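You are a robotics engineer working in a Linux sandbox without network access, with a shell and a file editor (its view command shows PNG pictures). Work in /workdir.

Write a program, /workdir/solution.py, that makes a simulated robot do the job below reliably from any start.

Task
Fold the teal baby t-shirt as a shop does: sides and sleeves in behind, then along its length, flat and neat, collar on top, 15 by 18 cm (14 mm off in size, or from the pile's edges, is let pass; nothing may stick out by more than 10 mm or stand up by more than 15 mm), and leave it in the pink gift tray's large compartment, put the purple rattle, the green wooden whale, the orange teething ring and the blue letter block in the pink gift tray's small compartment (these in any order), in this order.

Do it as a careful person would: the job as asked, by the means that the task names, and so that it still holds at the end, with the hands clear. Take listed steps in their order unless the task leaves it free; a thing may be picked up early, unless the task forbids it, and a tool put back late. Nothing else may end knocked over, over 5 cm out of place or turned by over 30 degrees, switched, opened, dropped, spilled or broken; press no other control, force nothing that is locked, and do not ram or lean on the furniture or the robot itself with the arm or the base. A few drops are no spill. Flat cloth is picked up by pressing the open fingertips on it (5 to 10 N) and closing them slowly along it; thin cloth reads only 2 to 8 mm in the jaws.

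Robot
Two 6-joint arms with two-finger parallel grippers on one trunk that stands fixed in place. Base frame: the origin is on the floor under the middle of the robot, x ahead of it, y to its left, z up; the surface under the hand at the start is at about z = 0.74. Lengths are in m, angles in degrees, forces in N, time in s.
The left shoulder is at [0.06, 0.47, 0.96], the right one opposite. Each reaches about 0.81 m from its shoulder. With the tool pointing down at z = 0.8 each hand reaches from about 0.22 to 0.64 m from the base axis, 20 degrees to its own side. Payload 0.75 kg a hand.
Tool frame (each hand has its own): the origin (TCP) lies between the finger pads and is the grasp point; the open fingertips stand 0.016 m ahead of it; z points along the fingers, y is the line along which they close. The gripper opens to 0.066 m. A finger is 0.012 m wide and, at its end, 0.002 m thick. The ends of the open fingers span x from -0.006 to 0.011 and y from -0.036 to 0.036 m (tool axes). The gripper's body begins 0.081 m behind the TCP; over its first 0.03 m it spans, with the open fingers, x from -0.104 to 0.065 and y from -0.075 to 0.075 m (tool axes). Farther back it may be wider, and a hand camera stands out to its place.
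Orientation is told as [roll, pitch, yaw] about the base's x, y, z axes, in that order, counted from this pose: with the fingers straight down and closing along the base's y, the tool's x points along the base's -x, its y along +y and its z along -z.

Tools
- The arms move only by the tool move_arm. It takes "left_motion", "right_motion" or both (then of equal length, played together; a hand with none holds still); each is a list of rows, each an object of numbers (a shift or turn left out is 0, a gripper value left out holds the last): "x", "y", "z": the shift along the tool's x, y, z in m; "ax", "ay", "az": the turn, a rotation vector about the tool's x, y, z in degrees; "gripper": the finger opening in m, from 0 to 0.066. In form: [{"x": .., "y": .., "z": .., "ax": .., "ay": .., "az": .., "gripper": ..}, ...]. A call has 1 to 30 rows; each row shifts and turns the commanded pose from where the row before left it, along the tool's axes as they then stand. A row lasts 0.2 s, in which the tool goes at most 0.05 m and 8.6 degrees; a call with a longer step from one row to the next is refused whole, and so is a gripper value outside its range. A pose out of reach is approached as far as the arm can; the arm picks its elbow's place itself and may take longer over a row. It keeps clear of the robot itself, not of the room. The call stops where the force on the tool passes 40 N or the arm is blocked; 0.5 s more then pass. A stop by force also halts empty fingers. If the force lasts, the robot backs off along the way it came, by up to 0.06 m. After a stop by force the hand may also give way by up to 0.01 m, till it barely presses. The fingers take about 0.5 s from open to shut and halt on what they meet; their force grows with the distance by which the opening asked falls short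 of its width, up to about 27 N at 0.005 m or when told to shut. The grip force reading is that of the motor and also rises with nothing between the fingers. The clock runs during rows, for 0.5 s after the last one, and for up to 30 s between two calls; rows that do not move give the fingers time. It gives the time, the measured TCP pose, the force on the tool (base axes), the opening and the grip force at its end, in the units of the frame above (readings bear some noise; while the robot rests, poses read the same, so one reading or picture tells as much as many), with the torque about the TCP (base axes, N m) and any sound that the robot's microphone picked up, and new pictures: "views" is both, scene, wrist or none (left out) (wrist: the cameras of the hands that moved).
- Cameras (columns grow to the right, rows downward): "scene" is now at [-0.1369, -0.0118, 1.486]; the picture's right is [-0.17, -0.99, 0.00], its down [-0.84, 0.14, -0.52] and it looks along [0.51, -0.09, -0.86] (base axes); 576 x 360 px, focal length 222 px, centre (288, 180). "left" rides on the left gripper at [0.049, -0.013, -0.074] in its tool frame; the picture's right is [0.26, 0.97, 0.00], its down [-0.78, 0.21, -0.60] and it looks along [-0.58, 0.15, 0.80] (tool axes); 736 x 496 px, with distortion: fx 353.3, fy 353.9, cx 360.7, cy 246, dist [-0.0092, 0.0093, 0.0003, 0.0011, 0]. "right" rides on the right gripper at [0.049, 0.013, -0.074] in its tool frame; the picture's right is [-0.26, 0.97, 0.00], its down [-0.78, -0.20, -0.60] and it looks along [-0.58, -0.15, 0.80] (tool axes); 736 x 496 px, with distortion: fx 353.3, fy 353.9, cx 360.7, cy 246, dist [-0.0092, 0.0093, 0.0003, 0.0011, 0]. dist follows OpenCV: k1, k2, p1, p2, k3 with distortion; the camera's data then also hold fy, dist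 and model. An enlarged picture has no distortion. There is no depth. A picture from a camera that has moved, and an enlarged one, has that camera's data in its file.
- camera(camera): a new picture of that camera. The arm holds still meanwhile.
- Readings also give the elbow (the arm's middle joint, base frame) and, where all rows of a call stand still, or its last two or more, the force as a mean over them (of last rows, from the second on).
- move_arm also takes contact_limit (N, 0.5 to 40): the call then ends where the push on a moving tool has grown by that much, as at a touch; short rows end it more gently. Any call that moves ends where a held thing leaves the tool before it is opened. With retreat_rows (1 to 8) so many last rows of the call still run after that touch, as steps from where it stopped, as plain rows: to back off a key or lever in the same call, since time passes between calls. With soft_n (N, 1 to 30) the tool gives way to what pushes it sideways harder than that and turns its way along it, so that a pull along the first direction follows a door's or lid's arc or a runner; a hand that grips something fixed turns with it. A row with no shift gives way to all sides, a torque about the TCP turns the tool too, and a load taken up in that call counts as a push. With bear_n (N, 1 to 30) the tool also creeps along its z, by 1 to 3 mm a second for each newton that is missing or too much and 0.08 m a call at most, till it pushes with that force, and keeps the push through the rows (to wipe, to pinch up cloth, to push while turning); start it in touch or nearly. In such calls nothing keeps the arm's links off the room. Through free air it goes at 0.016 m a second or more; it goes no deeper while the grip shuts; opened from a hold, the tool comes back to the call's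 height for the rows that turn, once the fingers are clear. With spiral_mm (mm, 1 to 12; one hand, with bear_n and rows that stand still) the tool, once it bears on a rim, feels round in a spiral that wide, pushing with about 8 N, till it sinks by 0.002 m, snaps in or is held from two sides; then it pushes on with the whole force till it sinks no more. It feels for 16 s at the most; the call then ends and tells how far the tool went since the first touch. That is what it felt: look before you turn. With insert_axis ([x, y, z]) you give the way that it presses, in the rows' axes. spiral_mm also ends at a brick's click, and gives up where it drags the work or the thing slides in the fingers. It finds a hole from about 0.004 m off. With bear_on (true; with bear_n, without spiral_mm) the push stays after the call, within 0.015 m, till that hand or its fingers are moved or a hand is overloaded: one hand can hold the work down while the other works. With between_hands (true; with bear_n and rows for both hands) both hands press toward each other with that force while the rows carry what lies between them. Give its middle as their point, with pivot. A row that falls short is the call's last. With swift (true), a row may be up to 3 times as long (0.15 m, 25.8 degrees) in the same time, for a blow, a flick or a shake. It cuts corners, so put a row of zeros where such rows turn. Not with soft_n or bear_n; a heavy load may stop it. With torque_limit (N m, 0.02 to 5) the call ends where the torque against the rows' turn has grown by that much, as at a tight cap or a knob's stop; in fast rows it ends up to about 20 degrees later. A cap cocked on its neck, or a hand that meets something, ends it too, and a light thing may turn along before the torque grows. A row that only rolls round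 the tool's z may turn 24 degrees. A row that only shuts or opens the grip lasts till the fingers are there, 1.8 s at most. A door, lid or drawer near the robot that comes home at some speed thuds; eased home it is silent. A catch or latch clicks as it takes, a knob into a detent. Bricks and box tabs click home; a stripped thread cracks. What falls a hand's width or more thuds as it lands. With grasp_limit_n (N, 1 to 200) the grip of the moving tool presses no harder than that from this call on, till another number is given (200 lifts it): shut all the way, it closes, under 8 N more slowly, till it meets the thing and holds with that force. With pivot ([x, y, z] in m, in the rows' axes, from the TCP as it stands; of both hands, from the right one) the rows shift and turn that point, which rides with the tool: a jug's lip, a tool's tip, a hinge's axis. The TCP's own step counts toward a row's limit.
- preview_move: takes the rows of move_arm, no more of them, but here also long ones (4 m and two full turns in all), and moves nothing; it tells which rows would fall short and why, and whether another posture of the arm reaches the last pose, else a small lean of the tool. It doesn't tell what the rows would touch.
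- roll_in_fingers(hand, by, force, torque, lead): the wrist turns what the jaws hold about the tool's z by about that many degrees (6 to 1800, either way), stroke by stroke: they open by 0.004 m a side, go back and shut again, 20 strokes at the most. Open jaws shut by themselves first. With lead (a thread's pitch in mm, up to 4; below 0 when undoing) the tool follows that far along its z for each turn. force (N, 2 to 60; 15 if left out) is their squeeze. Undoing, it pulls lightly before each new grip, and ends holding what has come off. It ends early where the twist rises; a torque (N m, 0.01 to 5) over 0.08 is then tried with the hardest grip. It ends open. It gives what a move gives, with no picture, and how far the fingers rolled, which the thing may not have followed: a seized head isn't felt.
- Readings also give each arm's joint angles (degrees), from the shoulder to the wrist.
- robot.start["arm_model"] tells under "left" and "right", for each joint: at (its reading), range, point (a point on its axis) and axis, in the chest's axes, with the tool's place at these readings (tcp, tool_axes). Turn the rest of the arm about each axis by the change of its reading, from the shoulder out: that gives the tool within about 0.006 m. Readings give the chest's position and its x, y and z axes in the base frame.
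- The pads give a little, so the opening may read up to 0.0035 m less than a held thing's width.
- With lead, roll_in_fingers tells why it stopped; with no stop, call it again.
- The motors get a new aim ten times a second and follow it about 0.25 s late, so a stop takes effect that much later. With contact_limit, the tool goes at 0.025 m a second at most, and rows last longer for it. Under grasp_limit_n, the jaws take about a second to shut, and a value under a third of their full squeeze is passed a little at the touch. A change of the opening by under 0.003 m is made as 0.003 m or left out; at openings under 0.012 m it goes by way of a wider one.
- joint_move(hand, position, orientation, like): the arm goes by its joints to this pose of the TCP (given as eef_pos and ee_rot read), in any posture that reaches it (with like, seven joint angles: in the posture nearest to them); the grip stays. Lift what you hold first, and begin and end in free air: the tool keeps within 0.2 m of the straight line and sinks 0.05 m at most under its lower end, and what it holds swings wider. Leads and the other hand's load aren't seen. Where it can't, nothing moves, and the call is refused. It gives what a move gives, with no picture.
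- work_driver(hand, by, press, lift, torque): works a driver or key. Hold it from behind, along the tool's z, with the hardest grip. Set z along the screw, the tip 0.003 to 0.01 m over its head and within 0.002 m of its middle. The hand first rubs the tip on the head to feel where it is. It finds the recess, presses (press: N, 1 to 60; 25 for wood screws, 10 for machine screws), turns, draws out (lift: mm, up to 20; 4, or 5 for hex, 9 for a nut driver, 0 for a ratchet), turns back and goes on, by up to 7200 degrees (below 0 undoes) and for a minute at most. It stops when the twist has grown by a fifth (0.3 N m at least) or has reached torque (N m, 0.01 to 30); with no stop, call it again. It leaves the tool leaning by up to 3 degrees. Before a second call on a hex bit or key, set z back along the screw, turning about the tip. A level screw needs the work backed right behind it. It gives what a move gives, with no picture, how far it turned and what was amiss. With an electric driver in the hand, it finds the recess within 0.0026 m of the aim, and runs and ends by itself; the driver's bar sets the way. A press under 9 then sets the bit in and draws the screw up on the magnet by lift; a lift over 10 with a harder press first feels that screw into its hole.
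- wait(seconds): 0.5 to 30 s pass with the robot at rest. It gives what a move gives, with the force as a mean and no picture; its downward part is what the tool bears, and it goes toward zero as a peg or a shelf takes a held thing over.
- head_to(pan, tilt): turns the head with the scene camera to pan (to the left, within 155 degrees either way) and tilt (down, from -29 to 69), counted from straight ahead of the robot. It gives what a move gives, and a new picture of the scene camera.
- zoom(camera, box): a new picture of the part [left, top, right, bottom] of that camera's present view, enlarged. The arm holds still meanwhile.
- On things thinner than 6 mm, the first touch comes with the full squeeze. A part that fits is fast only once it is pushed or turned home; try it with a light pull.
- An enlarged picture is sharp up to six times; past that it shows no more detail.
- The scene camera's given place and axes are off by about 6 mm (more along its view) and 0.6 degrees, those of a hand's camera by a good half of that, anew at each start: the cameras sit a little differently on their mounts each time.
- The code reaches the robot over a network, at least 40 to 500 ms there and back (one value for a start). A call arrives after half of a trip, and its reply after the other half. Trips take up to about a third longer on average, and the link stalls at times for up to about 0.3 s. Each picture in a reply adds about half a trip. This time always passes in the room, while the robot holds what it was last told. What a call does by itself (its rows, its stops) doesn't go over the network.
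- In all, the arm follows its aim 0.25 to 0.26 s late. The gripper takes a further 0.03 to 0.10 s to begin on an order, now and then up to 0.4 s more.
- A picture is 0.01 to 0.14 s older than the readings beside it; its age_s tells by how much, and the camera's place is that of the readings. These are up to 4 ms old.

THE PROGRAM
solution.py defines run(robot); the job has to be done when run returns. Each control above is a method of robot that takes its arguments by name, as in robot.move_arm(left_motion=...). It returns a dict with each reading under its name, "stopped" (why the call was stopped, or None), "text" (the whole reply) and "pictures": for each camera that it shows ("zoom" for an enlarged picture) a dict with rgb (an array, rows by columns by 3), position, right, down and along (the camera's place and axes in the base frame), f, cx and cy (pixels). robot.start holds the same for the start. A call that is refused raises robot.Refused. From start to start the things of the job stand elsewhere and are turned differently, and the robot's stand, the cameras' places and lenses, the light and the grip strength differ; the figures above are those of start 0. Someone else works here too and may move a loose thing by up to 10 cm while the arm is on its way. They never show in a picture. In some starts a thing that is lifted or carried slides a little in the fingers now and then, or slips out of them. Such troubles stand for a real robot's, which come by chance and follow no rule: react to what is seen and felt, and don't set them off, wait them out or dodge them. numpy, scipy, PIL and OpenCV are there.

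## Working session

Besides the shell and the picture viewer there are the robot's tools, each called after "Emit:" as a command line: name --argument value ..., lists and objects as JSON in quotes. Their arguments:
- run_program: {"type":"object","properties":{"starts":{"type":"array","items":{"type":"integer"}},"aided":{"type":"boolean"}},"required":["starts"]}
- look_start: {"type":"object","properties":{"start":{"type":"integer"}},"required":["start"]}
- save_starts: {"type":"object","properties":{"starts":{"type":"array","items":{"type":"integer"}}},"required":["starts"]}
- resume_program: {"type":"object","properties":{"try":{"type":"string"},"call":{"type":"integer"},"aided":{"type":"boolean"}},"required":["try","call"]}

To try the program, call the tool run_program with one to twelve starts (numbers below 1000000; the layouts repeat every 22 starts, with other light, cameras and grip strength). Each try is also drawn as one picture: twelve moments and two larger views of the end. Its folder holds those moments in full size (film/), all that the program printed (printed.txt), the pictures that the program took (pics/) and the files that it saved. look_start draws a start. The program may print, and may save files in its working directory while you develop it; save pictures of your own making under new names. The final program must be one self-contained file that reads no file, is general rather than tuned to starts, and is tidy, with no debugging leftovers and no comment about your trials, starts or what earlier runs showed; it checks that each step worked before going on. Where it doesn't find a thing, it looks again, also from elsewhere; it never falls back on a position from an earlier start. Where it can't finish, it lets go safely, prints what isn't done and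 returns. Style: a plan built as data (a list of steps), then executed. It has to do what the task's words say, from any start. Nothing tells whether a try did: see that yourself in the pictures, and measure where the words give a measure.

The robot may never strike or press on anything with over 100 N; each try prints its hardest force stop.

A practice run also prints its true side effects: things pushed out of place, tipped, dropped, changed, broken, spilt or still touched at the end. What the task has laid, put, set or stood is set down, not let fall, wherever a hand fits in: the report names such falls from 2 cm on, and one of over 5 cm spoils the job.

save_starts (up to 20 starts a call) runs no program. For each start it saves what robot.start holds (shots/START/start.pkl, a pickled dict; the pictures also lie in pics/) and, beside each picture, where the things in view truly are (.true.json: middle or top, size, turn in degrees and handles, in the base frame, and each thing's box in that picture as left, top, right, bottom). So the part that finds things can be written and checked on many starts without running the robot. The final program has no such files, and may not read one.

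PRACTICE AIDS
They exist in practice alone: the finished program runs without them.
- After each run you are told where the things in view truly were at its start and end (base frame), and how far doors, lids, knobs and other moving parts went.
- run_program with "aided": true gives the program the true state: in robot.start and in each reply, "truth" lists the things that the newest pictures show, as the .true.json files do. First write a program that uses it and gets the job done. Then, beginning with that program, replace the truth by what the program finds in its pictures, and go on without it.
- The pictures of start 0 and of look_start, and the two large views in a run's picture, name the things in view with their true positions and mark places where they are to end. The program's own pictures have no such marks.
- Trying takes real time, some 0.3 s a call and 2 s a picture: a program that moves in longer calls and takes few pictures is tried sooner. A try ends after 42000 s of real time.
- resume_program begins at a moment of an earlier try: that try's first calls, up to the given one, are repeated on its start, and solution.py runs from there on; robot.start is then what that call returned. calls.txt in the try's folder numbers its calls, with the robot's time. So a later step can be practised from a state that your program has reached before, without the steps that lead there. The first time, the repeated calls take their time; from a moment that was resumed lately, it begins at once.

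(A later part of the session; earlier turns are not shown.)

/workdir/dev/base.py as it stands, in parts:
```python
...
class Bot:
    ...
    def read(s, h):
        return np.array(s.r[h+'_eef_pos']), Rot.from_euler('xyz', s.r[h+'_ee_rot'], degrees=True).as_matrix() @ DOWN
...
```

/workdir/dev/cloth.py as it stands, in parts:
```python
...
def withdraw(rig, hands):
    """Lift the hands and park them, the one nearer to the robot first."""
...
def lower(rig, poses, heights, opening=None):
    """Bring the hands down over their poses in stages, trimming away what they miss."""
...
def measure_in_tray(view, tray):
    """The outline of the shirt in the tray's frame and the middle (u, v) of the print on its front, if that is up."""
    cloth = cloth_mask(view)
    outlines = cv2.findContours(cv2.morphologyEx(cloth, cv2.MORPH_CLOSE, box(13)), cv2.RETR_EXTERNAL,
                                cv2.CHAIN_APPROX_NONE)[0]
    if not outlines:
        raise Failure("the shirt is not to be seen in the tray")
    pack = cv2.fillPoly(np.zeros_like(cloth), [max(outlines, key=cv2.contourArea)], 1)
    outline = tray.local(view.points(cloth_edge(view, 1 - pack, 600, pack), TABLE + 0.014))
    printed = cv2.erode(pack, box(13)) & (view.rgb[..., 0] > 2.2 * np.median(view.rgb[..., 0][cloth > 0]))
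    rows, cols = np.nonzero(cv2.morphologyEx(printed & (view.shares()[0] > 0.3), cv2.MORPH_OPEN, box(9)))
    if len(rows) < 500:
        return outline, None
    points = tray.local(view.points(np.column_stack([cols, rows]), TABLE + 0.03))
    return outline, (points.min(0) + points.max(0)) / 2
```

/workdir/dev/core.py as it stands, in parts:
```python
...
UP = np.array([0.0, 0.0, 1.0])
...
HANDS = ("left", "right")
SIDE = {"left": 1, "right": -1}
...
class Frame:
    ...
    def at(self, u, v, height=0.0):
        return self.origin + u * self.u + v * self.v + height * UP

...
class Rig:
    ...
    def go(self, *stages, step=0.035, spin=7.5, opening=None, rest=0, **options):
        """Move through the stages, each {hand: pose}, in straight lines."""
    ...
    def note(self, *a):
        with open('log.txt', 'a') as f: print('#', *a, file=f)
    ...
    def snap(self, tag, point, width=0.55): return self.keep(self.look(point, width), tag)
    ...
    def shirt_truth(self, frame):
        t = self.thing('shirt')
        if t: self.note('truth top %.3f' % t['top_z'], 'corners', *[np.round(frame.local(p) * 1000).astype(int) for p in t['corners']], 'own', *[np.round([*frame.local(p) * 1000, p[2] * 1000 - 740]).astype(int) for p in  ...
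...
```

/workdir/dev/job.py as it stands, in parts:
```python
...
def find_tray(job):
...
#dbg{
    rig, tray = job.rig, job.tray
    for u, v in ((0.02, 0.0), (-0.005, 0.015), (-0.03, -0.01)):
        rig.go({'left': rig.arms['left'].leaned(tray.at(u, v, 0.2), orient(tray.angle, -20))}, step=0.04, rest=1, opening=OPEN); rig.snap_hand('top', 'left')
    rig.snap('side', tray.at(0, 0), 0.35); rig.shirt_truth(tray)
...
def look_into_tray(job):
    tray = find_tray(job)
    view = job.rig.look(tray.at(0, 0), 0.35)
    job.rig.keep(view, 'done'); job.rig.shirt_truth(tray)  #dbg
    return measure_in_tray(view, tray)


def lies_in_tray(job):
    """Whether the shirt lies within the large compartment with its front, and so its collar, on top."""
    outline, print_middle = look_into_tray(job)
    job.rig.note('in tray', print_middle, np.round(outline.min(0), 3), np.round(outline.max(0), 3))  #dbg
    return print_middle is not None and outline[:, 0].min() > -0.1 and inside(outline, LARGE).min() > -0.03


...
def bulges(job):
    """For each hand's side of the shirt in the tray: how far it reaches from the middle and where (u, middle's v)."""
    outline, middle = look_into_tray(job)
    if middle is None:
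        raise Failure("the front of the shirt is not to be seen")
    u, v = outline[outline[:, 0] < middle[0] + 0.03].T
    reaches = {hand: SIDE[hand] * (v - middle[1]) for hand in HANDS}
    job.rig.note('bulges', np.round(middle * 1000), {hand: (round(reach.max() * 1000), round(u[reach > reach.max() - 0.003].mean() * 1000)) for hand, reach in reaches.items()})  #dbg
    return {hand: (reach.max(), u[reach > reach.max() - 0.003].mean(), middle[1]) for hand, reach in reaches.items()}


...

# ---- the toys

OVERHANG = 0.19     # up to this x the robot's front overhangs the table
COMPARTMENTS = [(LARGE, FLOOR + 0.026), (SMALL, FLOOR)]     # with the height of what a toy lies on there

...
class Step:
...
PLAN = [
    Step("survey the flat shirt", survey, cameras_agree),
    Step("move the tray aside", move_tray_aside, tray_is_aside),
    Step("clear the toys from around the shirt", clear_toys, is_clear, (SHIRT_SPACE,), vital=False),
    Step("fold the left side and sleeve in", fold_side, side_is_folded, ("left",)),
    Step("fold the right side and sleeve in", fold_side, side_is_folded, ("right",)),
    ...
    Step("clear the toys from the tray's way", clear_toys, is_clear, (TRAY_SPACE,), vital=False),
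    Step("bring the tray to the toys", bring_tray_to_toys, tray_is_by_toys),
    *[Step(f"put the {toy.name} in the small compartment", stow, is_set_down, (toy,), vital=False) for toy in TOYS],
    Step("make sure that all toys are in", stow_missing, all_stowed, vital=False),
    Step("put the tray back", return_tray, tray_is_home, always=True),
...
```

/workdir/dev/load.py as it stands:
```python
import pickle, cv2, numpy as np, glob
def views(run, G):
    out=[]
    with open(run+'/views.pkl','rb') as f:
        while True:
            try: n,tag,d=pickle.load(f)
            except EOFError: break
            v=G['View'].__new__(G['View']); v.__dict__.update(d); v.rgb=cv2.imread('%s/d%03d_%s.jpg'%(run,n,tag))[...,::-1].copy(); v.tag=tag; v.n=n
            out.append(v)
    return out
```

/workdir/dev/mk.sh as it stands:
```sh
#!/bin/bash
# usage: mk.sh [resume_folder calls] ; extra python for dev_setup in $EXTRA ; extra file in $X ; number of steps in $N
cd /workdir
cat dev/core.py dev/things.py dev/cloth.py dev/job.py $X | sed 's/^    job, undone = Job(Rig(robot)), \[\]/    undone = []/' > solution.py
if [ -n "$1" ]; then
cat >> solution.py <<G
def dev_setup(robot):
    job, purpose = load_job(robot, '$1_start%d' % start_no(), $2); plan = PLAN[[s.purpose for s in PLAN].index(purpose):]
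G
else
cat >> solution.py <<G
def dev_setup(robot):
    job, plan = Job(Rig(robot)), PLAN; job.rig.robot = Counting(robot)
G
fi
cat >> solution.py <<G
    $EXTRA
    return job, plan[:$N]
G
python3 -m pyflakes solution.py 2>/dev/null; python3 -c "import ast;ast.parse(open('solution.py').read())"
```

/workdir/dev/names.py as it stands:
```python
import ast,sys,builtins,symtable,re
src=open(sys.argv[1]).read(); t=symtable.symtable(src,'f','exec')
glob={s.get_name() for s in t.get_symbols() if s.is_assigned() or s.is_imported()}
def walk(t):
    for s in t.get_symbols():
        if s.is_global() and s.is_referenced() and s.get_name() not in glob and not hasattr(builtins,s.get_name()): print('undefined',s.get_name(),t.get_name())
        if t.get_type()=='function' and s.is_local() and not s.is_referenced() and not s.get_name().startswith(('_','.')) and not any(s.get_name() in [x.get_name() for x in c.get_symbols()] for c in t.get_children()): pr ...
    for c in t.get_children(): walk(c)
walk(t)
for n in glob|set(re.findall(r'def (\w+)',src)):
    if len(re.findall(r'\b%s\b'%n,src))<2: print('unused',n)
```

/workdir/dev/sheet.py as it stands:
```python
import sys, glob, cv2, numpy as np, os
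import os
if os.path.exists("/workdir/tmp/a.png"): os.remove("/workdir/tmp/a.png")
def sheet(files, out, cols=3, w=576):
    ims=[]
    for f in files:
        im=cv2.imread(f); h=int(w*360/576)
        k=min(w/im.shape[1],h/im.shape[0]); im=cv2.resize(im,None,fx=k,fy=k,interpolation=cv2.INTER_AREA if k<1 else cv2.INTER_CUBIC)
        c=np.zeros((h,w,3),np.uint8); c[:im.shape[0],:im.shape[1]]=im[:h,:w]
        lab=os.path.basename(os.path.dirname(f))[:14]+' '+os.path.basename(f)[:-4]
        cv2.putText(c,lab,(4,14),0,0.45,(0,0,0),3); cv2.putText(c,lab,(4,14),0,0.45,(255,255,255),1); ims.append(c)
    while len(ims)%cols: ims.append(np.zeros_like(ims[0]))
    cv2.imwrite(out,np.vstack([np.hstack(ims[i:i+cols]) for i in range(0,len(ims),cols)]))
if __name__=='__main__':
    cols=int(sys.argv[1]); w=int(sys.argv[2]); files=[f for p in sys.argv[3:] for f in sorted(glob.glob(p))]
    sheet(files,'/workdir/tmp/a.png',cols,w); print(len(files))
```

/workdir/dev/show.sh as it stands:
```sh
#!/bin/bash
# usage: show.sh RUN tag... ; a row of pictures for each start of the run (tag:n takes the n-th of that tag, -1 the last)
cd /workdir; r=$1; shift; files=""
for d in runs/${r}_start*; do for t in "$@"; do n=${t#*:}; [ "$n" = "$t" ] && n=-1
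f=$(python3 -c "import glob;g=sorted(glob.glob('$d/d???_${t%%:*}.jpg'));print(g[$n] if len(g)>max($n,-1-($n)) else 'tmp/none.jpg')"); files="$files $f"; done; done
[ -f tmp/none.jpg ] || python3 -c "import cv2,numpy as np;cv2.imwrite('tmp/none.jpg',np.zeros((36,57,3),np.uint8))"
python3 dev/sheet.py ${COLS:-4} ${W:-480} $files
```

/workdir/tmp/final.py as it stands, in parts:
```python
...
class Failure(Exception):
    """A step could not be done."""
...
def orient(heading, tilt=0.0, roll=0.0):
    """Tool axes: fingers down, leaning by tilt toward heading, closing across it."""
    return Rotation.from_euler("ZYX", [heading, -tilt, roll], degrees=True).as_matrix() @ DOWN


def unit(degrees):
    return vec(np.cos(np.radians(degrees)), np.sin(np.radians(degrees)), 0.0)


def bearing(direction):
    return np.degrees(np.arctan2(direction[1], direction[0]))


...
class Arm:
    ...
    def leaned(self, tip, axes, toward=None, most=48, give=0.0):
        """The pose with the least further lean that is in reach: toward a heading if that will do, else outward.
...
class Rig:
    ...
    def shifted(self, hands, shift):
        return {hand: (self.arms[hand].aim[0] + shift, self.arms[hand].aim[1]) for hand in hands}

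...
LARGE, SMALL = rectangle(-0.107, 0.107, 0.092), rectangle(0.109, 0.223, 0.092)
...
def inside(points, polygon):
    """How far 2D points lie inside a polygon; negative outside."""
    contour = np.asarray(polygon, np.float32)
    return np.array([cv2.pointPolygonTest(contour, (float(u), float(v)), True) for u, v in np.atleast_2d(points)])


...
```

```bash
cd /workdir; cut -c1-230 runs/039_start200/log.txt; ls runs/039_start200; dev/show.sh 039 done:0 sq done:-1 before
```

```text
# STEP square up the pack 0
# CALL 232
# tray Frame(0.5721, -0.0027, -1.6) 0.99 {'name': "pink gift tray's large compartment", 'top': [0.57, -0.001, 0.744], 'size': [0.184, 0.214], 'yaw': -91.0}
# truth top 0.783 corners [ 81 -72] [78 61] [-62  67] [-61 -79] own [-64 -20  10] [-60  40  11] [ 12 -51  20] [-3 47 13] neck [-68  -2]
# bulges [25. -7.] {'left': (87, -39), 'right': (76, -42)}
lower     w5 t444.9 | l [535 111 813] e[-2  4 -7] r[1 1 0] F[-4  4  2] o53.5 g0 | r [ 526 -115  811] e[-4 -4 -9] r[-1  1  0] F[-10  -9   1] o54.1 g0 
lower     w6 t446.3 | l [535 109 803] e[-2  1 -2] r[1 1 0] F[-9  7  1] o53.5 g0 | r [ 530 -111  803] e[ 0  0 -2] r[-1  1  0] F[-12 -10   0] o54.1 g0 
square_up w11 t449.7 | l [534 116 750] e[-3  0 -1] r[1 1 0] F[-11   8   5] o53.5 g0 | r [ 530 -118  754] e[0 2 3] r[0 1 0] F[2 1 4] o54.1 g0 
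settle    w13 t451.0 | r [ 530 -118  751] e[0 2 0] r[0 1 0] F[2 1 2] o54.1 g0 
square_up w27 t453.6 | l [536  85 751] e[1 4 0] r[0 1 1] F[-5  6  5] o53.5 g0 | r [531 -94 747] e[ 1 -1 -4] r[-1  1  0] F[-3 -2  3] o54.1 g0 
settle    w35 t454.9 | l [537  82 751] e[1 1 0] r[0 1 0] F[-10  11   6] o53.5 g0 
# truth top 0.783 corners [ 83 -83] [86 53] [-62  41] [-63 -52] own [-55 -16  11] [-51  20  22] [ 15 -55  23] [ 5 38 17] neck [-56  -2]
square_up w56 t457.7 | l [532 104 750] e[-5 -5 -6] r[1 1 0] F[-8  5  2] o53.5 g1 | r [ 528 -112  747] e[-2  0 -9] r[-1  1  0] F[-10  -8   1] o54.1 g0 
square_up w66 t460.6 | l [532 107 820] e[ -4  -2 -20] r[2 2 0] F[ 15 -13  -3] o53.5 g0 | r [ 528 -114  819] e[ -2  -2 -21] r[-1  2  0] F[16 12 -3] o54.1 g0 
withdraw  w67 t461.8 | l [529 111 825] e[ -7   2 -25] r[2 2 0] F[ 14 -13  -2] o53.5 g0 | r [ 525 -117  826] e[ -5  -4 -24] r[-1  2  0] F[16 13 -1] o54.1 g0 
withdraw  w68 t463.7 | r [ 528 -255  861] e[ -2  -3 -19] r[-1  2  0] F[11  5 -1] o54.1 g0 
park      w70 t467.0 | l [302 460 966] e[ 2  0 -4] r[0 1 0] F[ 6 -2  0] o53.5 g0 | r [ 301 -461  966] e[ 1 -1 -4] r[0 0 0] F[6 0 0] o54.1 g0 
# tray Frame(0.5765, -0.0121, 0.0) 0.99 {'name': "pink gift tray's large compartment", 'top': [0.574, -0.011, 0.744], 'size': [0.184, 0.214], 'yaw': -90.0}
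# truth top 0.782 corners [ 75 -75] [82 61] [-61  72] [-74 -59] own [-65  -8  10] [-59  40  13] [  6 -48  21] [-1 50 13] neck [-68   8]
# bulges [24. -5.] {'left': (82, -24), 'right': (72, 35)}
# STEP pat 0
# CALL 248
# tray Frame(0.5762, -0.0121, 0.0) 0.99 {'name': "pink gift tray's large compartment", 'top': [0.574, -0.011, 0.744], 'size': [0.184, 0.214], 'yaw': -90.0}
# truth top 0.782 corners [ 76 -75] [82 61] [-61  72] [-73 -59] own [-64  -8  10] [-59  40  13] [  7 -48  21] [-1 50 13] neck [-67   8]
# FAILED Failure('the left hand does not reach its place')
calls.txt
d001_tray.jpg
d002_done.jpg
d003_sq.jpg
d004_tray.jpg
d005_done.jpg
d006_tray.jpg
d007_before.jpg
film
film.png
job.pkl
log.txt
pics
printed.txt
solution.py
trace.pkl
views.pkl
4
```

View /workdir/tmp/a.png

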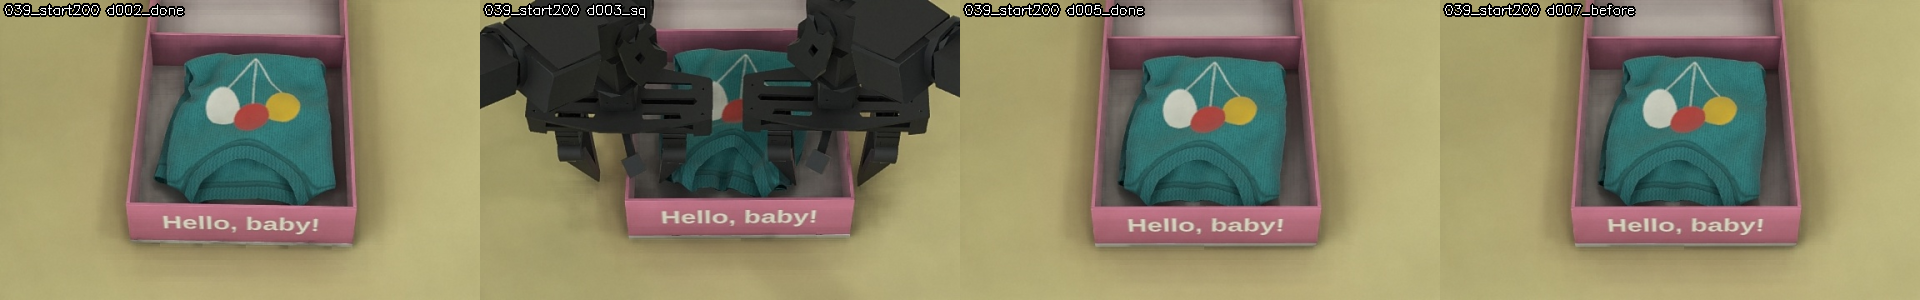

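```bash
cd /workdir && cat > dev/x1.py <<'E'

def pat(job):
    rig = job.rig
    def views(tag):
        rig.snap(tag, job.tray.at(0, 0), 0.35); rig.shirt_truth(job.tray)
    find_tray(job); views('before')
    tray = job.tray
    for u, h in ((0.075, 0.02), (0.055, 0.015)):
        poses = {hand: rig.arms[hand].leaned(tray.at(u, 0.04 * SIDE[hand], h), orient(tray.angle, 0)) for hand in HANDS}
        for hand in HANDS:
            one = {hand: poses[hand]}
            lower(rig, one, [0.05, 0.03], 0.035)
            rig.go(one, step=0.006, rest=1)
            views('pressed')
            rig.go(rig.shifted([hand], 0.04 * UP), step=0.006)
            withdraw(rig, [hand])
        views('after')
k = [s.purpose for s in PLAN].index('put the purple rattle in the small compartment')
PLAN[k] = Step(PLAN[k].purpose, pat, lambda job: True)
E
X=dev/x1.py N=1 EXTRA='pass' dev/mk.sh 037 329
```

```text
(no output)
```

Emit:
resume_program --try "037_start200" --call 329 --aided true

```text
start 200: the program ran to its end; ended at 661 s after 33 calls; force stops 0; side effects: none; picture: runs/040_start200/film.png
truly, at the start (base frame, m): pink gift tray's large compartment top [0.517, -0.375, 0.744], turned -70.0 degrees; teal baby t-shirt middle [0.46, 0.01, 0.742], its own corners (two of the hem, then the upper outer ends) [[0.277, -0.124, 0.742], [0.279, 0.146, 0.745], [0.549, 0.218, 0.743], [0.546, -0.2, 0.743]], the middle of its top edge [0.62, 0.009, 0.742], 100% lying open; purple rattle middle [0.405, 0.292, 0.756], turned -153.0 degrees; pink gift tray's small compartment top [0.673, -0.319, 0.744], turned -70.0 degrees; green wooden whale middle [0.648, 0.408, 0.75], turned -99.0 degrees; orange teething ring middle [0.633, 0.252, 0.748],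 turned 97.0 degrees; blue letter block middle [0.381, 0.467, 0.758], turned 141.0 degrees; pink gift tray middle [0.571, -0.355, 0.765], turned -70.0 degrees
truly, at the end (base frame, m): pink gift tray's large compartment top [0.332, 0.069, 0.744], turned -92.0 degrees; teal baby t-shirt middle [0.352, 0.063, 0.756], its own corners (two of the hem, then the upper outer ends) [[0.268, 0.05, 0.749], [0.273, 0.11, 0.752], [0.341, 0.015, 0.759], [0.33, 0.115, 0.753]], the middle of its top edge [0.264, 0.067, 0.749], 27% lying open; purple rattle middle [0.405, 0.292, 0.756], turned -153.0 degrees; pink gift tray's small compartment top [0.498, 0.064, 0.744], turned -92.0 degrees; green wooden whale middle [0.648, 0.408, 0.75], turned -99.0 degrees; orange teething ring middle [0.527, 0.332, 0.748], turned 120.0 degrees; blue letter block middle [0.381, 0.467, 0.758], turned 141.0 degrees; blue marble box middle [0.34, -0.755, 0.758], turned -85.0 degrees; green puzzle box middle [0.44, -0.755, 0.758], turned -93.0 degrees
All steps are done.
```

```bash
cd /workdir; grep "^pat\|truth\|FAIL" runs/040_start200/log.txt | cut -c1-170; dev/show.sh 040 before pressed:0 after:0 after:-1
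```

```text
# truth top 0.783 corners [ 84 -71] [81 63] [-60  68] [-58 -78] own [-61 -19  10] [-58  41  11] [ 15 -50  20] [-1 48 13] neck [-66  -2]
pat       w18 t603.3 | l [407 106 761] e[ 0 -1  1] r[0 0 0] F[1 0 3] o34.7 g0 
# truth top 0.779 corners [ 86 -70] [86 61] [-60  68] [-57 -78] own [-61 -19  10] [-58  41  11] [ 15 -50  20] [-1 48 13] neck [-66  -2]
pat       w42 t606.3 | l [401 112 781] e[ -5   6 -19] r[2 2 0] F[ 0  0 -6] o34.7 g0 
pat       w58 t619.0 | r [406  27 761] e[1 1 1] r[-1  0  0] F[1 3 2] o34.7 g0 
# truth top 0.776 corners [-57 -78] [ 89 -71] [92 58] [-62  67] own [-61 -19  10] [-58  41  11] [ 15 -50  19] [-1 48 13] neck [-66  -2]
pat       w81 t622.1 | r [402  22 779] e[ -2  -4 -21] r[-2  2  0] F[ 1  1 -4] o34.7 g0 
# truth top 0.776 corners [ 88 -74] [94 57] [-62  68] [-59 -78] own [-61 -18   9] [-58  41  11] [ 14 -51  20] [-1 48 13] neck [-66  -2]
pat       w103 t635.9 | l [389 105 757] e[ 2 -1  2] r[0 0 0] F[-1  2  8] o34.3 g0 
# truth top 0.773 corners [ 88 -74] [91 55] [-60  68] [-59 -78] own [-61 -18  10] [-58  42  12] [ 14 -51  20] [ 0 48 13] neck [-66  -2]
pat       w135 t638.9 | l [383 111 778] e[ -4   4 -17] r[2 2 0] F[ 2 -2 -5] o34.7 g0 
pat       w150 t651.6 | r [384  28 757] e[-1  1  2] r[-1  0  0] F[-4 -4  4] o34.7 g0 
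# truth top 0.777 corners [-58 -79] [ 88 -72] [92 58] [-63  66] own [-61 -19  10] [-59  41  12] [ 15 -50  18] [-2 49 13] neck [-66  -3]
pat       w176 t654.8 | r [381  21 772] e[ -3  -6 -23] r[-3  2  0] F[ 1  2 -4] o34.7 g0 
# truth top 0.776 corners [ 86 -77] [95 54] [-48  78] [-61 -80] own [-62 -20   9] [-59  40  12] [ 12 -53  19] [-2 47 13] neck [-67  -4]
4
```

View /workdir/tmp/a.png

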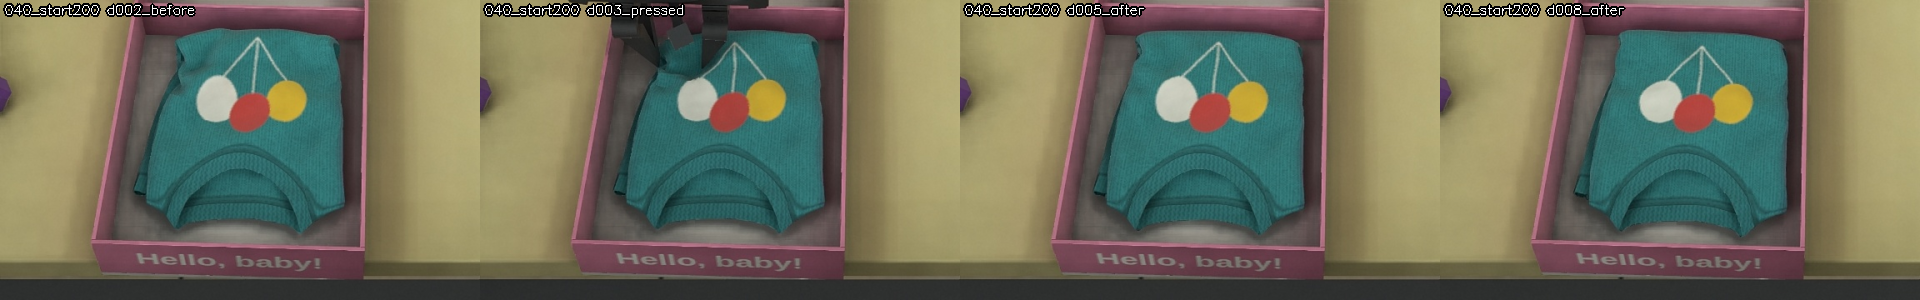

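```bash
cd /workdir && python3 - <<'E'
s=open('dev/job.py').read()
def rep(a,b):
    global s
    assert s.count(a)==1,(s.count(a),a)
    s=s.replace(a,b)
a=s.index('#dbg{\n    rig, tray = job.rig, job.tray\n    for u, v in ((0.02, 0.0)'); b=s.index('#dbg}',a)+6
block=s[a:b]; s=s[:a]+s[b:]
rep('''    return print_middle is not None and outline[:, 0].min() > -0.1 and inside(outline, LARGE).min() > -0.03''','''    return outline[:, 0].min() > -0.1 and inside(outline, LARGE).min() > -0.03''')
rep('''    outline, print_middle = look_into_tray(job)
    job.rig.note('in tray', print_middle, np.round(outline.min(0), 3), np.round(outline.max(0), 3))  #dbg''','''    outline, _ = look_into_tray(job)
    job.rig.note('in tray', _, np.round(outline.min(0), 3), np.round(outline.max(0), 3))  #dbg''')
rep('''    if middle is None:
        raise Failure("the front of the shirt is not to be seen")
    u, v = outline[''','''    u, v = outline[''')
rep('''

# ---- the toys
''','''

def pat_flat(job):
    """Press out the dents that the fingers have left in the corners of the pack's folded end."""
    rig, (u, v) = job.rig, look_into_tray(job)[1]
    for side in (1, -1):
        tip = job.tray.at(min(u + 0.045, 0.08), np.clip(v + 0.04 * side, -0.055, 0.055), 0.017)
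        pose = {"left": rig.arms["left"].leaned(tip, orient(job.tray.angle))}
        lower(rig, pose, [0.05, 0.03], 0.035)
        rig.go(pose, step=0.006, rest=1)
        rig.go(rig.shifted(["left"], 0.05 * UP + 0.008 * unit(bearing(tip - rig.arms["left"].shoulder))), step=0.01)
    withdraw(rig, ["left"])
'''+block+'''

# ---- the toys
''')
rep('''    Step("bring the tray to the toys", bring_tray_to_toys, tray_is_by_toys),
''','''    Step("bring the tray to the toys", bring_tray_to_toys, tray_is_by_toys),
    Step("pat the pack flat", pat_flat, lies_in_tray, vital=False),
''')
open('dev/job.py','w').write(s)
s=open('dev/cloth.py').read()
rep('''    if len(rows) < 500:
        return outline, None
''','''    if len(rows) < 500:
        raise Failure("the front of the shirt does not show in the tray")
''')
rep('''and the middle (u, v) of the print on its front, if that is up."""''','''and the middle (u, v) of the print on its front."""''')
open('dev/cloth.py','w').write(s)
E
sed -n '/^def bring_tray_to_toys/,/^def return_tray/p' dev/job.py; dev/final.sh tmp/final.py && awk 'length>120' tmp/final.py; wc -l tmp/final.py; python3 dev/names.py tmp/final.py; X=dev/x0.py N=99 EXTRA='pass' dev/mk.sh
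```

```text
def bring_tray_to_toys(job):
    drag_tray(job, TRAY_FOR_TOYS)


def tray_is_by_toys(job):
    return find_tray(job).near(TRAY_FOR_TOYS, 0.025, 8)


def return_tray(job):
1525 tmp/final.py
unused local self line
unused local opening line
unused local rows line
unused local rest go
unused local self shifted
unused local shift shifted
unused local openings jaws
unused local within settle
unused local weights settle
unused local top prism
unused local bottom prism
unused local radius balls
unused local sphere balls
unused local contour inside
unused local frame divider
unused local height above
unused local push pushing
unused local offsets slide
unused local misses slide
unused local at poses
unused local folds find_shirt
unused local shoulders fold_length
unused local height lay_in
unused local u bulges
unused local v bulges
unused local half poses
unused local height poses
unused local centre poses
unused local clear set_down
unused local space toys_within
unused run
```

Emit:
run_program --starts '[222,224,227,229,230,232,233,235]' --aided true

```text
start 222: the program ran to its end; ended at 592 s after 432 calls; force stops 0; side effects: none; picture: runs/041_start222/film.png
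truly, at the start (base frame, m): pink gift tray's large compartment top [0.517, -0.375, 0.744], turned -70.0 degrees; teal baby t-shirt middle [0.46, 0.01, 0.742], its own corners (two of the hem, then the upper outer ends) [[0.277, -0.123, 0.742], [0.279, 0.146, 0.745], [0.549, 0.218, 0.743], [0.546, -0.2, 0.743]], the middle of its top edge [0.62, 0.009, 0.742], 100% lying open; purple rattle middle [0.405, 0.293, 0.756], turned -153.0 degrees; pink gift tray's small compartment top [0.673, -0.318, 0.744], turned -70.0 degrees; green wooden whale middle [0.647, 0.409, 0.75], turned -99.0 degrees; orange teething ring middle [0.633, 0.252, 0.748], turned 97.0 degrees; blue letter block middle [0.381, 0.468, 0.758], turned 141.0 degrees
truly, at the end (base frame, m): pink gift tray's large compartment top [0.519, -0.368, 0.744], turned -69.0 degrees; teal baby t-shirt middle [0.541, -0.366, 0.756], its own corners (two of the hem, then the upper outer ends) [[0.466, -0.419, 0.752], [0.447, -0.361, 0.752], [0.551, -0.421, 0.758], [0.512, -0.322, 0.753]], the middle of its top edge [0.458, -0.395, 0.751], 27% lying open; purple rattle middle [0.697, -0.368, 0.76], turned -160.0 degrees; pink gift tray's small compartment top [0.674, -0.308, 0.744], turned -69.0 degrees; green wooden whale middle [0.685, -0.323, 0.754], turned -155.0 degrees; orange teething ring middle [0.632, -0.279, 0.752], turned 155.0 degrees; blue letter block middle [0.68, -0.256, 0.762], turned -160.0 degrees; pink gift tray middle [0.573, -0.347, 0.765], turned -69.0 degrees; blue marble box middle [0.34, -0.755, 0.758], turned -85.0 degrees; green puzzle box middle [0.44, -0.755, 0.758], turned -93.0 degrees
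All steps are done.

start 224: the program ran to its end; ended at 502 s after 408 calls; force stops 0; side effects: none; picture: runs/041_start224/film.png
truly, at the start (base frame, m): pink gift tray's large compartment top [0.453, -0.375, 0.744], turned -77.0 degrees; teal baby t-shirt middle [0.443, 0.006, 0.742], its own corners (two of the hem, then the upper outer ends) [[0.261, -0.13, 0.742], [0.26, 0.139, 0.744], [0.529, 0.215, 0.743], [0.531, -0.203, 0.743]], the middle of its top edge [0.603, 0.007, 0.742], 100% lying open; purple rattle middle [0.358, 0.433, 0.756], turned 87.0 degrees; pink gift tray's small compartment top [0.616, -0.339, 0.744], turned -77.0 degrees; green wooden whale middle [0.73, 0.289, 0.75], turned 135.0 degrees; orange teething ring middle [0.611, 0.297, 0.748], turned -146.0 degrees; blue letter block middle [0.475, 0.469, 0.758], turned -139.0 degrees; pink gift tray middle [0.51, -0.362, 0.765], turned -77.0 degrees
truly, at the end (base frame, m): pink gift tray's large compartment top [0.456, -0.376, 0.744], turned -76.0 degrees; teal baby t-shirt middle [0.476, -0.367, 0.755], its own corners (two of the hem, then the upper outer ends) [[0.395, -0.402, 0.754], [0.382, -0.361, 0.754], [0.477, -0.425, 0.758], [0.457, -0.32, 0.753]], the middle of its top edge [0.392, -0.377, 0.753], 26% lying open; purple rattle middle [0.636, -0.4, 0.76], turned -166.0 degrees; pink gift tray's small compartment top [0.617, -0.336, 0.744], turned -76.0 degrees; green wooden whale middle [0.632, -0.35, 0.754], turned -166.0 degrees; orange teething ring middle [0.582, -0.297, 0.752], turned -118.0 degrees; blue letter block middle [0.629, -0.281, 0.762], turned -163.0 degrees; pink gift tray middle [0.512, -0.362, 0.765], turned -76.0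 degrees; blue marble box middle [0.34, -0.755, 0.758], turned -85.0 degrees; green puzzle box middle [0.44, -0.755, 0.758], turned -93.0 degrees
All steps are done.

start 227: the program ran to its end; ended at 551 s after 422 calls; force stops 0; side effects: none; picture: runs/041_start227/film.png
truly, at the start (base frame, m): pink gift tray's large compartment top [0.426, -0.319, 0.744], turned -100.0 degrees; teal baby t-shirt middle [0.432, 0.022, 0.742], its own corners (two of the hem, then the upper outer ends) [[0.241, -0.1, 0.742], [0.259, 0.168, 0.745], [0.533, 0.224, 0.743], [0.505, -0.193, 0.743]], the middle of its top edge [0.592, 0.011, 0.742], 100% lying open; purple rattle middle [0.317, 0.301, 0.756], turned -83.0 degrees; pink gift tray's small compartment top [0.59, -0.349, 0.744], turned -100.0 degrees; green wooden whale middle [0.488, 0.393, 0.75], turned 81.0 degrees; orange teething ring middle [0.408, 0.258, 0.748], turned -81.0 degrees; blue letter block middle [0.399, 0.455, 0.758], turned -31.0 degrees
truly, at the end (base frame, m): pink gift tray's large compartment top [0.425, -0.323, 0.744], turned -99.0 degrees; teal baby t-shirt middle [0.45, -0.327, 0.755], its own corners (two of the hem, then the upper outer ends) [[0.367, -0.324, 0.752], [0.368, -0.279, 0.754], [0.423, -0.329, 0.756], [0.443, -0.275, 0.754]], the middle of its top edge [0.364, -0.307, 0.751], 26% lying open; purple rattle middle [0.578, -0.416, 0.76], turned -10.0 degrees; pink gift tray's small compartment top [0.589, -0.349, 0.744], turned -99.0 degrees; green wooden whale middle [0.575, -0.367, 0.754], turned -7.0 degrees; orange teething ring middle [0.569, -0.303, 0.752], turned -61.0 degrees; blue letter block middle [0.626, -0.308, 0.762],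 turned -9.0 degrees; pink gift tray middle [0.482, -0.332, 0.765], turned -99.0 degrees; blue marble box middle [0.29, -0.755, 0.758], turned -85.0 degrees; green puzzle box middle [0.39, -0.755, 0.758], turned -93.0 degrees; orange jacks box middle [0.49, -0.765, 0.755], turned -83.0 degrees
All steps are done.

start 229: the program ran to its end; ended at 517 s after 409 calls; force stops 0; side effects: none; picture: runs/041_start229/film.png
truly, at the start (base frame, m): pink gift tray's large compartment top [0.401, -0.326, 0.744], turned -83.0 degrees; teal baby t-shirt middle [0.44, 0.016, 0.742], its own corners (two of the hem, then the upper outer ends) [[0.269, -0.133, 0.742], [0.247, 0.136, 0.744], [0.51, 0.232, 0.743], [0.544, -0.185, 0.743]], the middle of its top edge [0.6, 0.029, 0.742], 100% lying open; purple rattle middle [0.343, 0.42, 0.756], turned -158.0 degrees; pink gift tray's small compartment top [0.566, -0.307, 0.744], turned -83.0 degrees; green wooden whale middle [0.596, 0.315, 0.75], turned 97.0 degrees; orange teething ring middle [0.291, 0.305, 0.748], turned 179.0 degrees; blue letter block middle [0.442, 0.527, 0.758], turned 35.0 degrees; pink gift tray middle [0.458, -0.319, 0.765], turned -83.0 degrees
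truly, at the end (base frame, m): pink gift tray's large compartment top [0.4, -0.327, 0.744], turned -82.0 degrees; teal baby t-shirt middle [0.424, -0.322, 0.756], its own corners (two of the hem, then the upper outer ends) [[0.348, -0.358, 0.75], [0.341, -0.306, 0.752], [0.411, -0.377, 0.759], [0.407, -0.265, 0.753]], the middle of its top edge [0.331, -0.319, 0.749], 27% lying open; purple rattle middle [0.572, -0.368, 0.76], turned -174.0 degrees; pink gift tray's small compartment top [0.565, -0.305, 0.744], turned -82.0 degrees; green wooden whale middle [0.572, -0.319, 0.754], turned -171.0 degrees; orange teething ring middle [0.534, -0.266, 0.752], turned -139.0 degrees; blue letter block middle [0.583, -0.256, 0.762], turned 8.0 degrees; pink gift tray middle [0.458, -0.319, 0.765], turned -82.0 degrees; blue marble box middle [0.29, -0.755, 0.758], turned -85.0 degrees; green puzzle box middle [0.39, -0.755, 0.758], turned -93.0 degrees; orange jacks box middle [0.49, -0.765, 0.755], turned -83.0 degrees
All steps are done.

start 230: the program ran to its end; ended at 485 s after 419 calls; force stops 0; side effects: none; picture: runs/041_start230/film.png
truly, at the start (base frame, m): pink gift tray's large compartment top [0.452, -0.333, 0.744], turned -102.0 degrees; teal baby t-shirt middle [0.466, 0.044, 0.742], its own corners (two of the hem, then the upper outer ends) [[0.283, -0.09, 0.742], [0.284, 0.179, 0.745], [0.554, 0.253, 0.743], [0.553, -0.165, 0.743]], the middle of its top edge [0.626, 0.044, 0.742], 100% lying open; purple rattle middle [0.29, 0.339, 0.756], turned 100.0 degrees; pink gift tray's small compartment top [0.614, -0.369, 0.744], turned -102.0 degrees; green wooden whale middle [0.463, 0.324, 0.75], turned -51.0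 degrees; orange teething ring middle [0.364, 0.303, 0.748], turned 73.0 degrees; blue letter block middle [0.368, 0.461, 0.758], turned 127.0 degrees; pink gift tray middle [0.509, -0.345, 0.765], turned -102.0 degrees
truly, at the end (base frame, m): pink gift tray's large compartment top [0.45, -0.336, 0.744], turned -101.0 degrees; teal baby t-shirt middle [0.461, -0.339, 0.755], its own corners (two of the hem, then the upper outer ends) [[0.375, -0.339, 0.753], [0.378, -0.296, 0.753], [0.432, -0.386, 0.759], [0.462, -0.284, 0.753]], the middle of its top edge [0.378, -0.312, 0.75], 27% lying open; purple rattle middle [0.603, -0.433, 0.76], turned 167.0 degrees; pink gift tray's small compartment top [0.614, -0.369, 0.744], turned -101.0 degrees; green wooden whale middle [0.6, -0.382, 0.754], turned -7.0 degrees; orange teething ring middle [0.598, -0.321, 0.752], turned 94.0 degrees; blue letter block middle [0.647, -0.33, 0.762], turned 79.0 degrees; pink gift tray middle [0.507, -0.348, 0.765], turned -101.0 degrees; blue marble box middle [0.34, -0.755, 0.758], turned -85.0 degrees; green puzzle box middle [0.44, -0.755, 0.758], turned -93.0 degrees
All steps are done.

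start 232: the program ran to its end; ended at 664 s after 504 calls; force stops 1, the hardest at 49 N; side effects: none; picture: runs/041_start232/film.png
truly, at the start (base frame, m): pink gift tray's large compartment top [0.311, -0.317, 0.744], turned -88.0 degrees; teal baby t-shirt middle [0.383, 0.025, 0.742], its own corners (two of the hem, then the upper outer ends) [[0.19, -0.095, 0.742], [0.212, 0.173, 0.744], [0.487, 0.226, 0.743], [0.453, -0.191, 0.743]], the middle of its top edge [0.543, 0.012, 0.742], 100% lying open; purple rattle middle [0.208, 0.323, 0.756], turned 126.0 degrees; pink gift tray's small compartment top [0.477, -0.312, 0.744], turned -88.0 degrees; green wooden whale middle [0.553, 0.354, 0.75], turned 71.0 degrees; orange teething ring middle [0.371, 0.267, 0.748], turned 24.0 degrees; blue letter block middle [0.387, 0.432, 0.758], turned -52.0 degrees; pink gift tray middle [0.369, -0.315, 0.765], turned -88.0 degrees; green puzzle box middle [0.34, -0.755, 0.758], turned -93.0 degrees; orange jacks box middle [0.44, -0.765, 0.755], turned -83.0 degrees; blue marble box middle [0.24, -0.755, 0.758], turned -85.0 degrees
truly, at the end (base frame, m): pink gift tray's large compartment top [0.308, -0.318, 0.744], turned -88.0 degrees; teal baby t-shirt middle [0.33, -0.319, 0.755], its own corners (two of the hem, then the upper outer ends) [[0.25, -0.336, 0.751], [0.259, -0.274, 0.752], [0.305, -0.372, 0.757], [0.309, -0.27, 0.754]], the middle of its top edge [0.236, -0.31, 0.746], 28% lying open; purple rattle middle [0.48, -0.37, 0.76], turned -176.0 degrees; pink gift tray's small compartment top [0.474, -0.313, 0.744], turned -88.0 degrees; green wooden whale middle [0.461, -0.32, 0.754], turned 7.0 degrees; orange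 teething ring middle [0.441, -0.259, 0.752], turned 59.0 degrees; blue letter block middle [0.488, -0.254, 0.762], turned 4.0 degrees; pink gift tray middle [0.366, -0.317, 0.765], turned -88.0 degrees; green puzzle box middle [0.34, -0.755, 0.758], turned -93.0 degrees; blue marble box middle [0.24, -0.755, 0.758], turned -85.0 degrees; orange jacks box middle [0.44, -0.765, 0.755], turned -83.0 degrees
Trying to fold the right side and sleeve in: the right hand holds no cloth
Not yet done: fold the right side and sleeve in
Not yet done: square up the pack
All steps are done.

start 233: the program ran to its end; ended at 446 s after 400 calls; force stops 0; side effects: none; picture: runs/041_start233/film.png
truly, at the start (base frame, m): pink gift tray's large compartment top [0.376, -0.304, 0.744], turned -95.0 degrees; teal baby t-shirt middle [0.42, 0.006, 0.742], its own corners (two of the hem, then the upper outer ends) [[0.237, -0.128, 0.742], [0.238, 0.141, 0.745], [0.508, 0.215, 0.743], [0.507, -0.203, 0.743]], the middle of its top edge [0.58, 0.005, 0.742], 100% lying open; purple rattle middle [0.326, 0.382, 0.756], turned -42.0 degrees; pink gift tray's small compartment top [0.542, -0.319, 0.744], turned -95.0 degrees; green wooden whale middle [0.687, 0.221, 0.75], turned 9.0 degrees; orange teething ring middle [0.608, 0.325, 0.748], turned 134.0 degrees; blue letter block middle [0.456, 0.498, 0.758], turned 170.0 degrees; pink gift tray middle [0.434, -0.309, 0.765], turned -95.0 degrees
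truly, at the end (base frame, m): pink gift tray's large compartment top [0.374, -0.305, 0.744], turned -94.0 degrees; teal baby t-shirt middle [0.403, -0.312, 0.755], its own corners (two of the hem, then the upper outer ends) [[0.317, -0.321, 0.754], [0.316, -0.28, 0.753], [0.388, -0.361, 0.757], [0.4, -0.253, 0.753]], the middle of its top edge [0.316, -0.296, 0.753], 26% lying open; purple rattle middle [0.534, -0.377, 0.76], turned -5.0 degrees; pink gift tray's small compartment top [0.54, -0.317, 0.744], turned -94.0 degrees; green wooden whale middle [0.532, -0.334, 0.754], turned 0.0 degrees; orange teething ring middle [0.519, -0.271, 0.752], turned 148.0 degrees; blue letter block middle [0.571, -0.272, 0.762], turned 177.0 degrees; pink gift tray middle [0.432, -0.309, 0.765], turned -94.0 degrees; blue marble box middle [0.34, -0.755, 0.758], turned -85.0 degrees; green puzzle box middle [0.44, -0.755, 0.758], turned -93.0 degrees
All steps are done.

start 235: the program ran to its end; ended at 590 s after 409 calls; force stops 1, the hardest at 40 N; side effects: none; picture: runs/041_start235/film.png
truly, at the start (base frame, m): pink gift tray's large compartment top [0.515, -0.332, 0.744], turned -115.0 degrees; teal baby t-shirt middle [0.497, 0.04, 0.742], its own corners (two of the hem, then the upper outer ends) [[0.314, -0.095, 0.742], [0.315, 0.175, 0.745], [0.585, 0.249, 0.743], [0.584, -0.169, 0.743]], the middle of its top edge [0.657, 0.039, 0.742], 100% lying open; purple rattle middle [0.37, 0.278, 0.756], turned 169.0 degrees; pink gift tray's small compartment top [0.666, -0.402, 0.744], turned -115.0 degrees; green wooden whale middle [0.689, 0.283, 0.75], turned -66.0 degrees; orange teething ring middle [0.544, 0.324, 0.748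], turned -156.0 degrees; blue letter block middle [0.391, 0.45, 0.758], turned 59.0 degrees
truly, at the end (base frame, m): pink gift tray's large compartment top [0.514, -0.333, 0.744], turned -113.0 degrees; teal baby t-shirt middle [0.535, -0.343, 0.756], its own corners (two of the hem, then the upper outer ends) [[0.453, -0.315, 0.751], [0.46, -0.276, 0.752], [0.5, -0.388, 0.758], [0.551, -0.286, 0.752]], the middle of its top edge [0.457, -0.305, 0.754], 25% lying open; purple rattle middle [0.645, -0.46, 0.76], turned 153.0 degrees; pink gift tray's small compartment top [0.667, -0.399, 0.744], turned -113.0 degrees; green wooden whale middle [0.646, -0.369, 0.754], turned 1.0 degrees; orange teething ring middle [0.664, -0.325, 0.752], turned -149.0 degrees; blue letter block middle [0.706, -0.335, 0.762], turned 67.0 degrees; pink gift tray middle [0.568, -0.356, 0.765], turned -113.0 degrees; blue marble box middle [0.34, -0.755, 0.758], turned -85.0 degrees; green puzzle box middle [0.44, -0.755, 0.758], turned -93.0 degrees; orange jacks box middle [0.54, -0.765, 0.755], turned -83.0 degrees
All steps are done.
```

```bash
cd /workdir; grep -h "stopped" runs/041_start*/log.txt | cut -c1-200; for d in runs/041_start*; do echo $d $(grep "bulges" $d/log.txt | sed 's/# bulges//; s/left//; s/right//; s/[{}:'"'"']//g') top $(sed -n '/STEP pat/,/STEP put the purple/p' $d/log.txt | grep -o "truth top [0-9.]*" | cut -c11-); done; python3 dev/ortho.py 041
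```

```text
pinch     w1189 t192.1 | l [307 119 748] e[0 0 0] r[0 0 0] F[-4  5 17] o15.6 g0 | r [291  32 749] e[0 0 0] r[0 0 0] F[-4 -7 13] o16.2 g0 stopped in row 3 (left hand): the held thing left the tool; the
pinch     w704 t154.2 | l [295 -52 744] e[0 0 0] r[0 0 0] F[ 3 -8 12] o13.1 g0 | r [ 489 -154  745] e[0 0 0] r[0 0 0] F[-4 -3 16] o13.3 g0 stopped in row 2 (right hand): the held thing left the tool; 
pinch     w1146 t198.2 | l [312 122 748] e[0 0 0] r[0 0 0] F[-6  7 17] o15.2 g0 | r [287  33 748] e[0 0 0] r[0 0 0] F[-3 -8 13] o15.8 g0 stopped in row 3 (left hand): the held thing left the tool; the
pinch     w1788 t287.6 | l [286  48 751] e[0 0 0] r[0 0 0] F[-2  4 10] o16.2 g2 | r [286 -44 750] e[0 0 0] r[0 0 0] F[-3 -5 10] o17.2 g1 stopped in row 3 (left hand): the held thing left the tool; the
pinch     w880 t169.2 | l [311 119 748] e[0 0 0] r[0 0 0] F[-4  5 13] o15.4 g0 | r [289  35 748] e[0 0 0] r[0 0 0] F[-2 -4 12] o15.4 g0 stopped in row 3 (left hand): the held thing left the tool; the 
pinch     w1427 t227.0 | l [310 116 750] e[0 0 0] r[0 0 0] F[-11  15  26] o24.8 g0 | r [287  28 748] e[0 0 0] r[0 0 0] F[-2 -4 11] o20.9 g0 stopped in row 2 (left hand): the force on the tool passed i
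pinch     w2075 t327.2 | l [294  47 753] e[0 0 0] r[0 0 0] F[-1  2  7] o15.1 g4 | r [291 -45 751] e[0 0 0] r[0 0 0] F[-2 -2  6] o15.3 g2 stopped in row 3 (left hand): the held thing left the tool; the
pinch     w2098 t328.7 | l [294  46 754] e[0 0 0] r[0 0 0] F[0 0 2] o9.7 g4 | r [292 -44 753] e[0 0 0] r[0 0 0] F[0 0 2] o10.2 g5 stopped in row 1 (left hand): the held thing left the tool; the comman
pinch     w1131 t213.2 | l [310 114 747] e[0 0 0] r[0 0 0] F[-7 10 20] o16.0 g0 | r [294  27 748] e[0 0 0] r[0 0 0] F[-2 -4 13] o14.8 g1 stopped in row 3 (left hand): the force on the tool passed its 
pinch     w1773 t307.0 | l [289  44 750] e[0 0 0] r[0 0 0] F[-1  2  9] o13.3 g6 | r [287 -45 752] e[0 0 0] r[0 0 0] F[-3 -5 12] o10.1 g6 stopped in row 4 (right hand): the held thing left the tool; th
pinch     w1814 t309.6 | l [290  44 752] e[0 0 0] r[0 0 0] F[0 1 3] o8.2 g6 | r [288 -43 753] e[0 0 0] r[0 0 0] F[0 0 1] o9.4 g5 stopped in row 1 (left hand): the held thing left the tool; the command
runs/041_start222 [31. 3.] (86, -40), (77, 46) [27. -4.] (82, -32), (76, 27) top 0.784 0.781 0.781
runs/041_start224 [29. 7.] (80, -35), (74, 2) [29. 7.] (81, -35), (74, 1) top 0.777 0.776 0.776
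runs/041_start227 [33. 2.] (82, -26), (71, 2) [34. 1.] (75, -7), (72, 17) top 0.780 0.774 0.774
runs/041_start229 [25. 6.] (81, -36), (81, -14) [25. 6.] (81, -39), (81, -14) top 0.787 0.780 0.780
runs/041_start230 [19. 0.] (83, -39), (75, -36) [17. 1.] (78, -40), (77, 39) top 0.774 0.771 0.771
runs/041_start232 [22. -1.] (94, -20), (77, 48) [22. -2.] (84, -11), (76, 47) [22. -2.] (84, -11), (76, 47) [22. -0.] (81, -13), (78, 46) top 0.785 0.776 0.776
runs/041_start233 [35. -0.] (79, -13), (72, 1) [35. -0.] (79, -12), (72, 1) top 0.779 0.772 0.772
runs/041_start235 [30. -0.] (80, -15), (68, 14) [30. -0.] (81, -19), (68, 15) top 0.779 0.773 0.773
```

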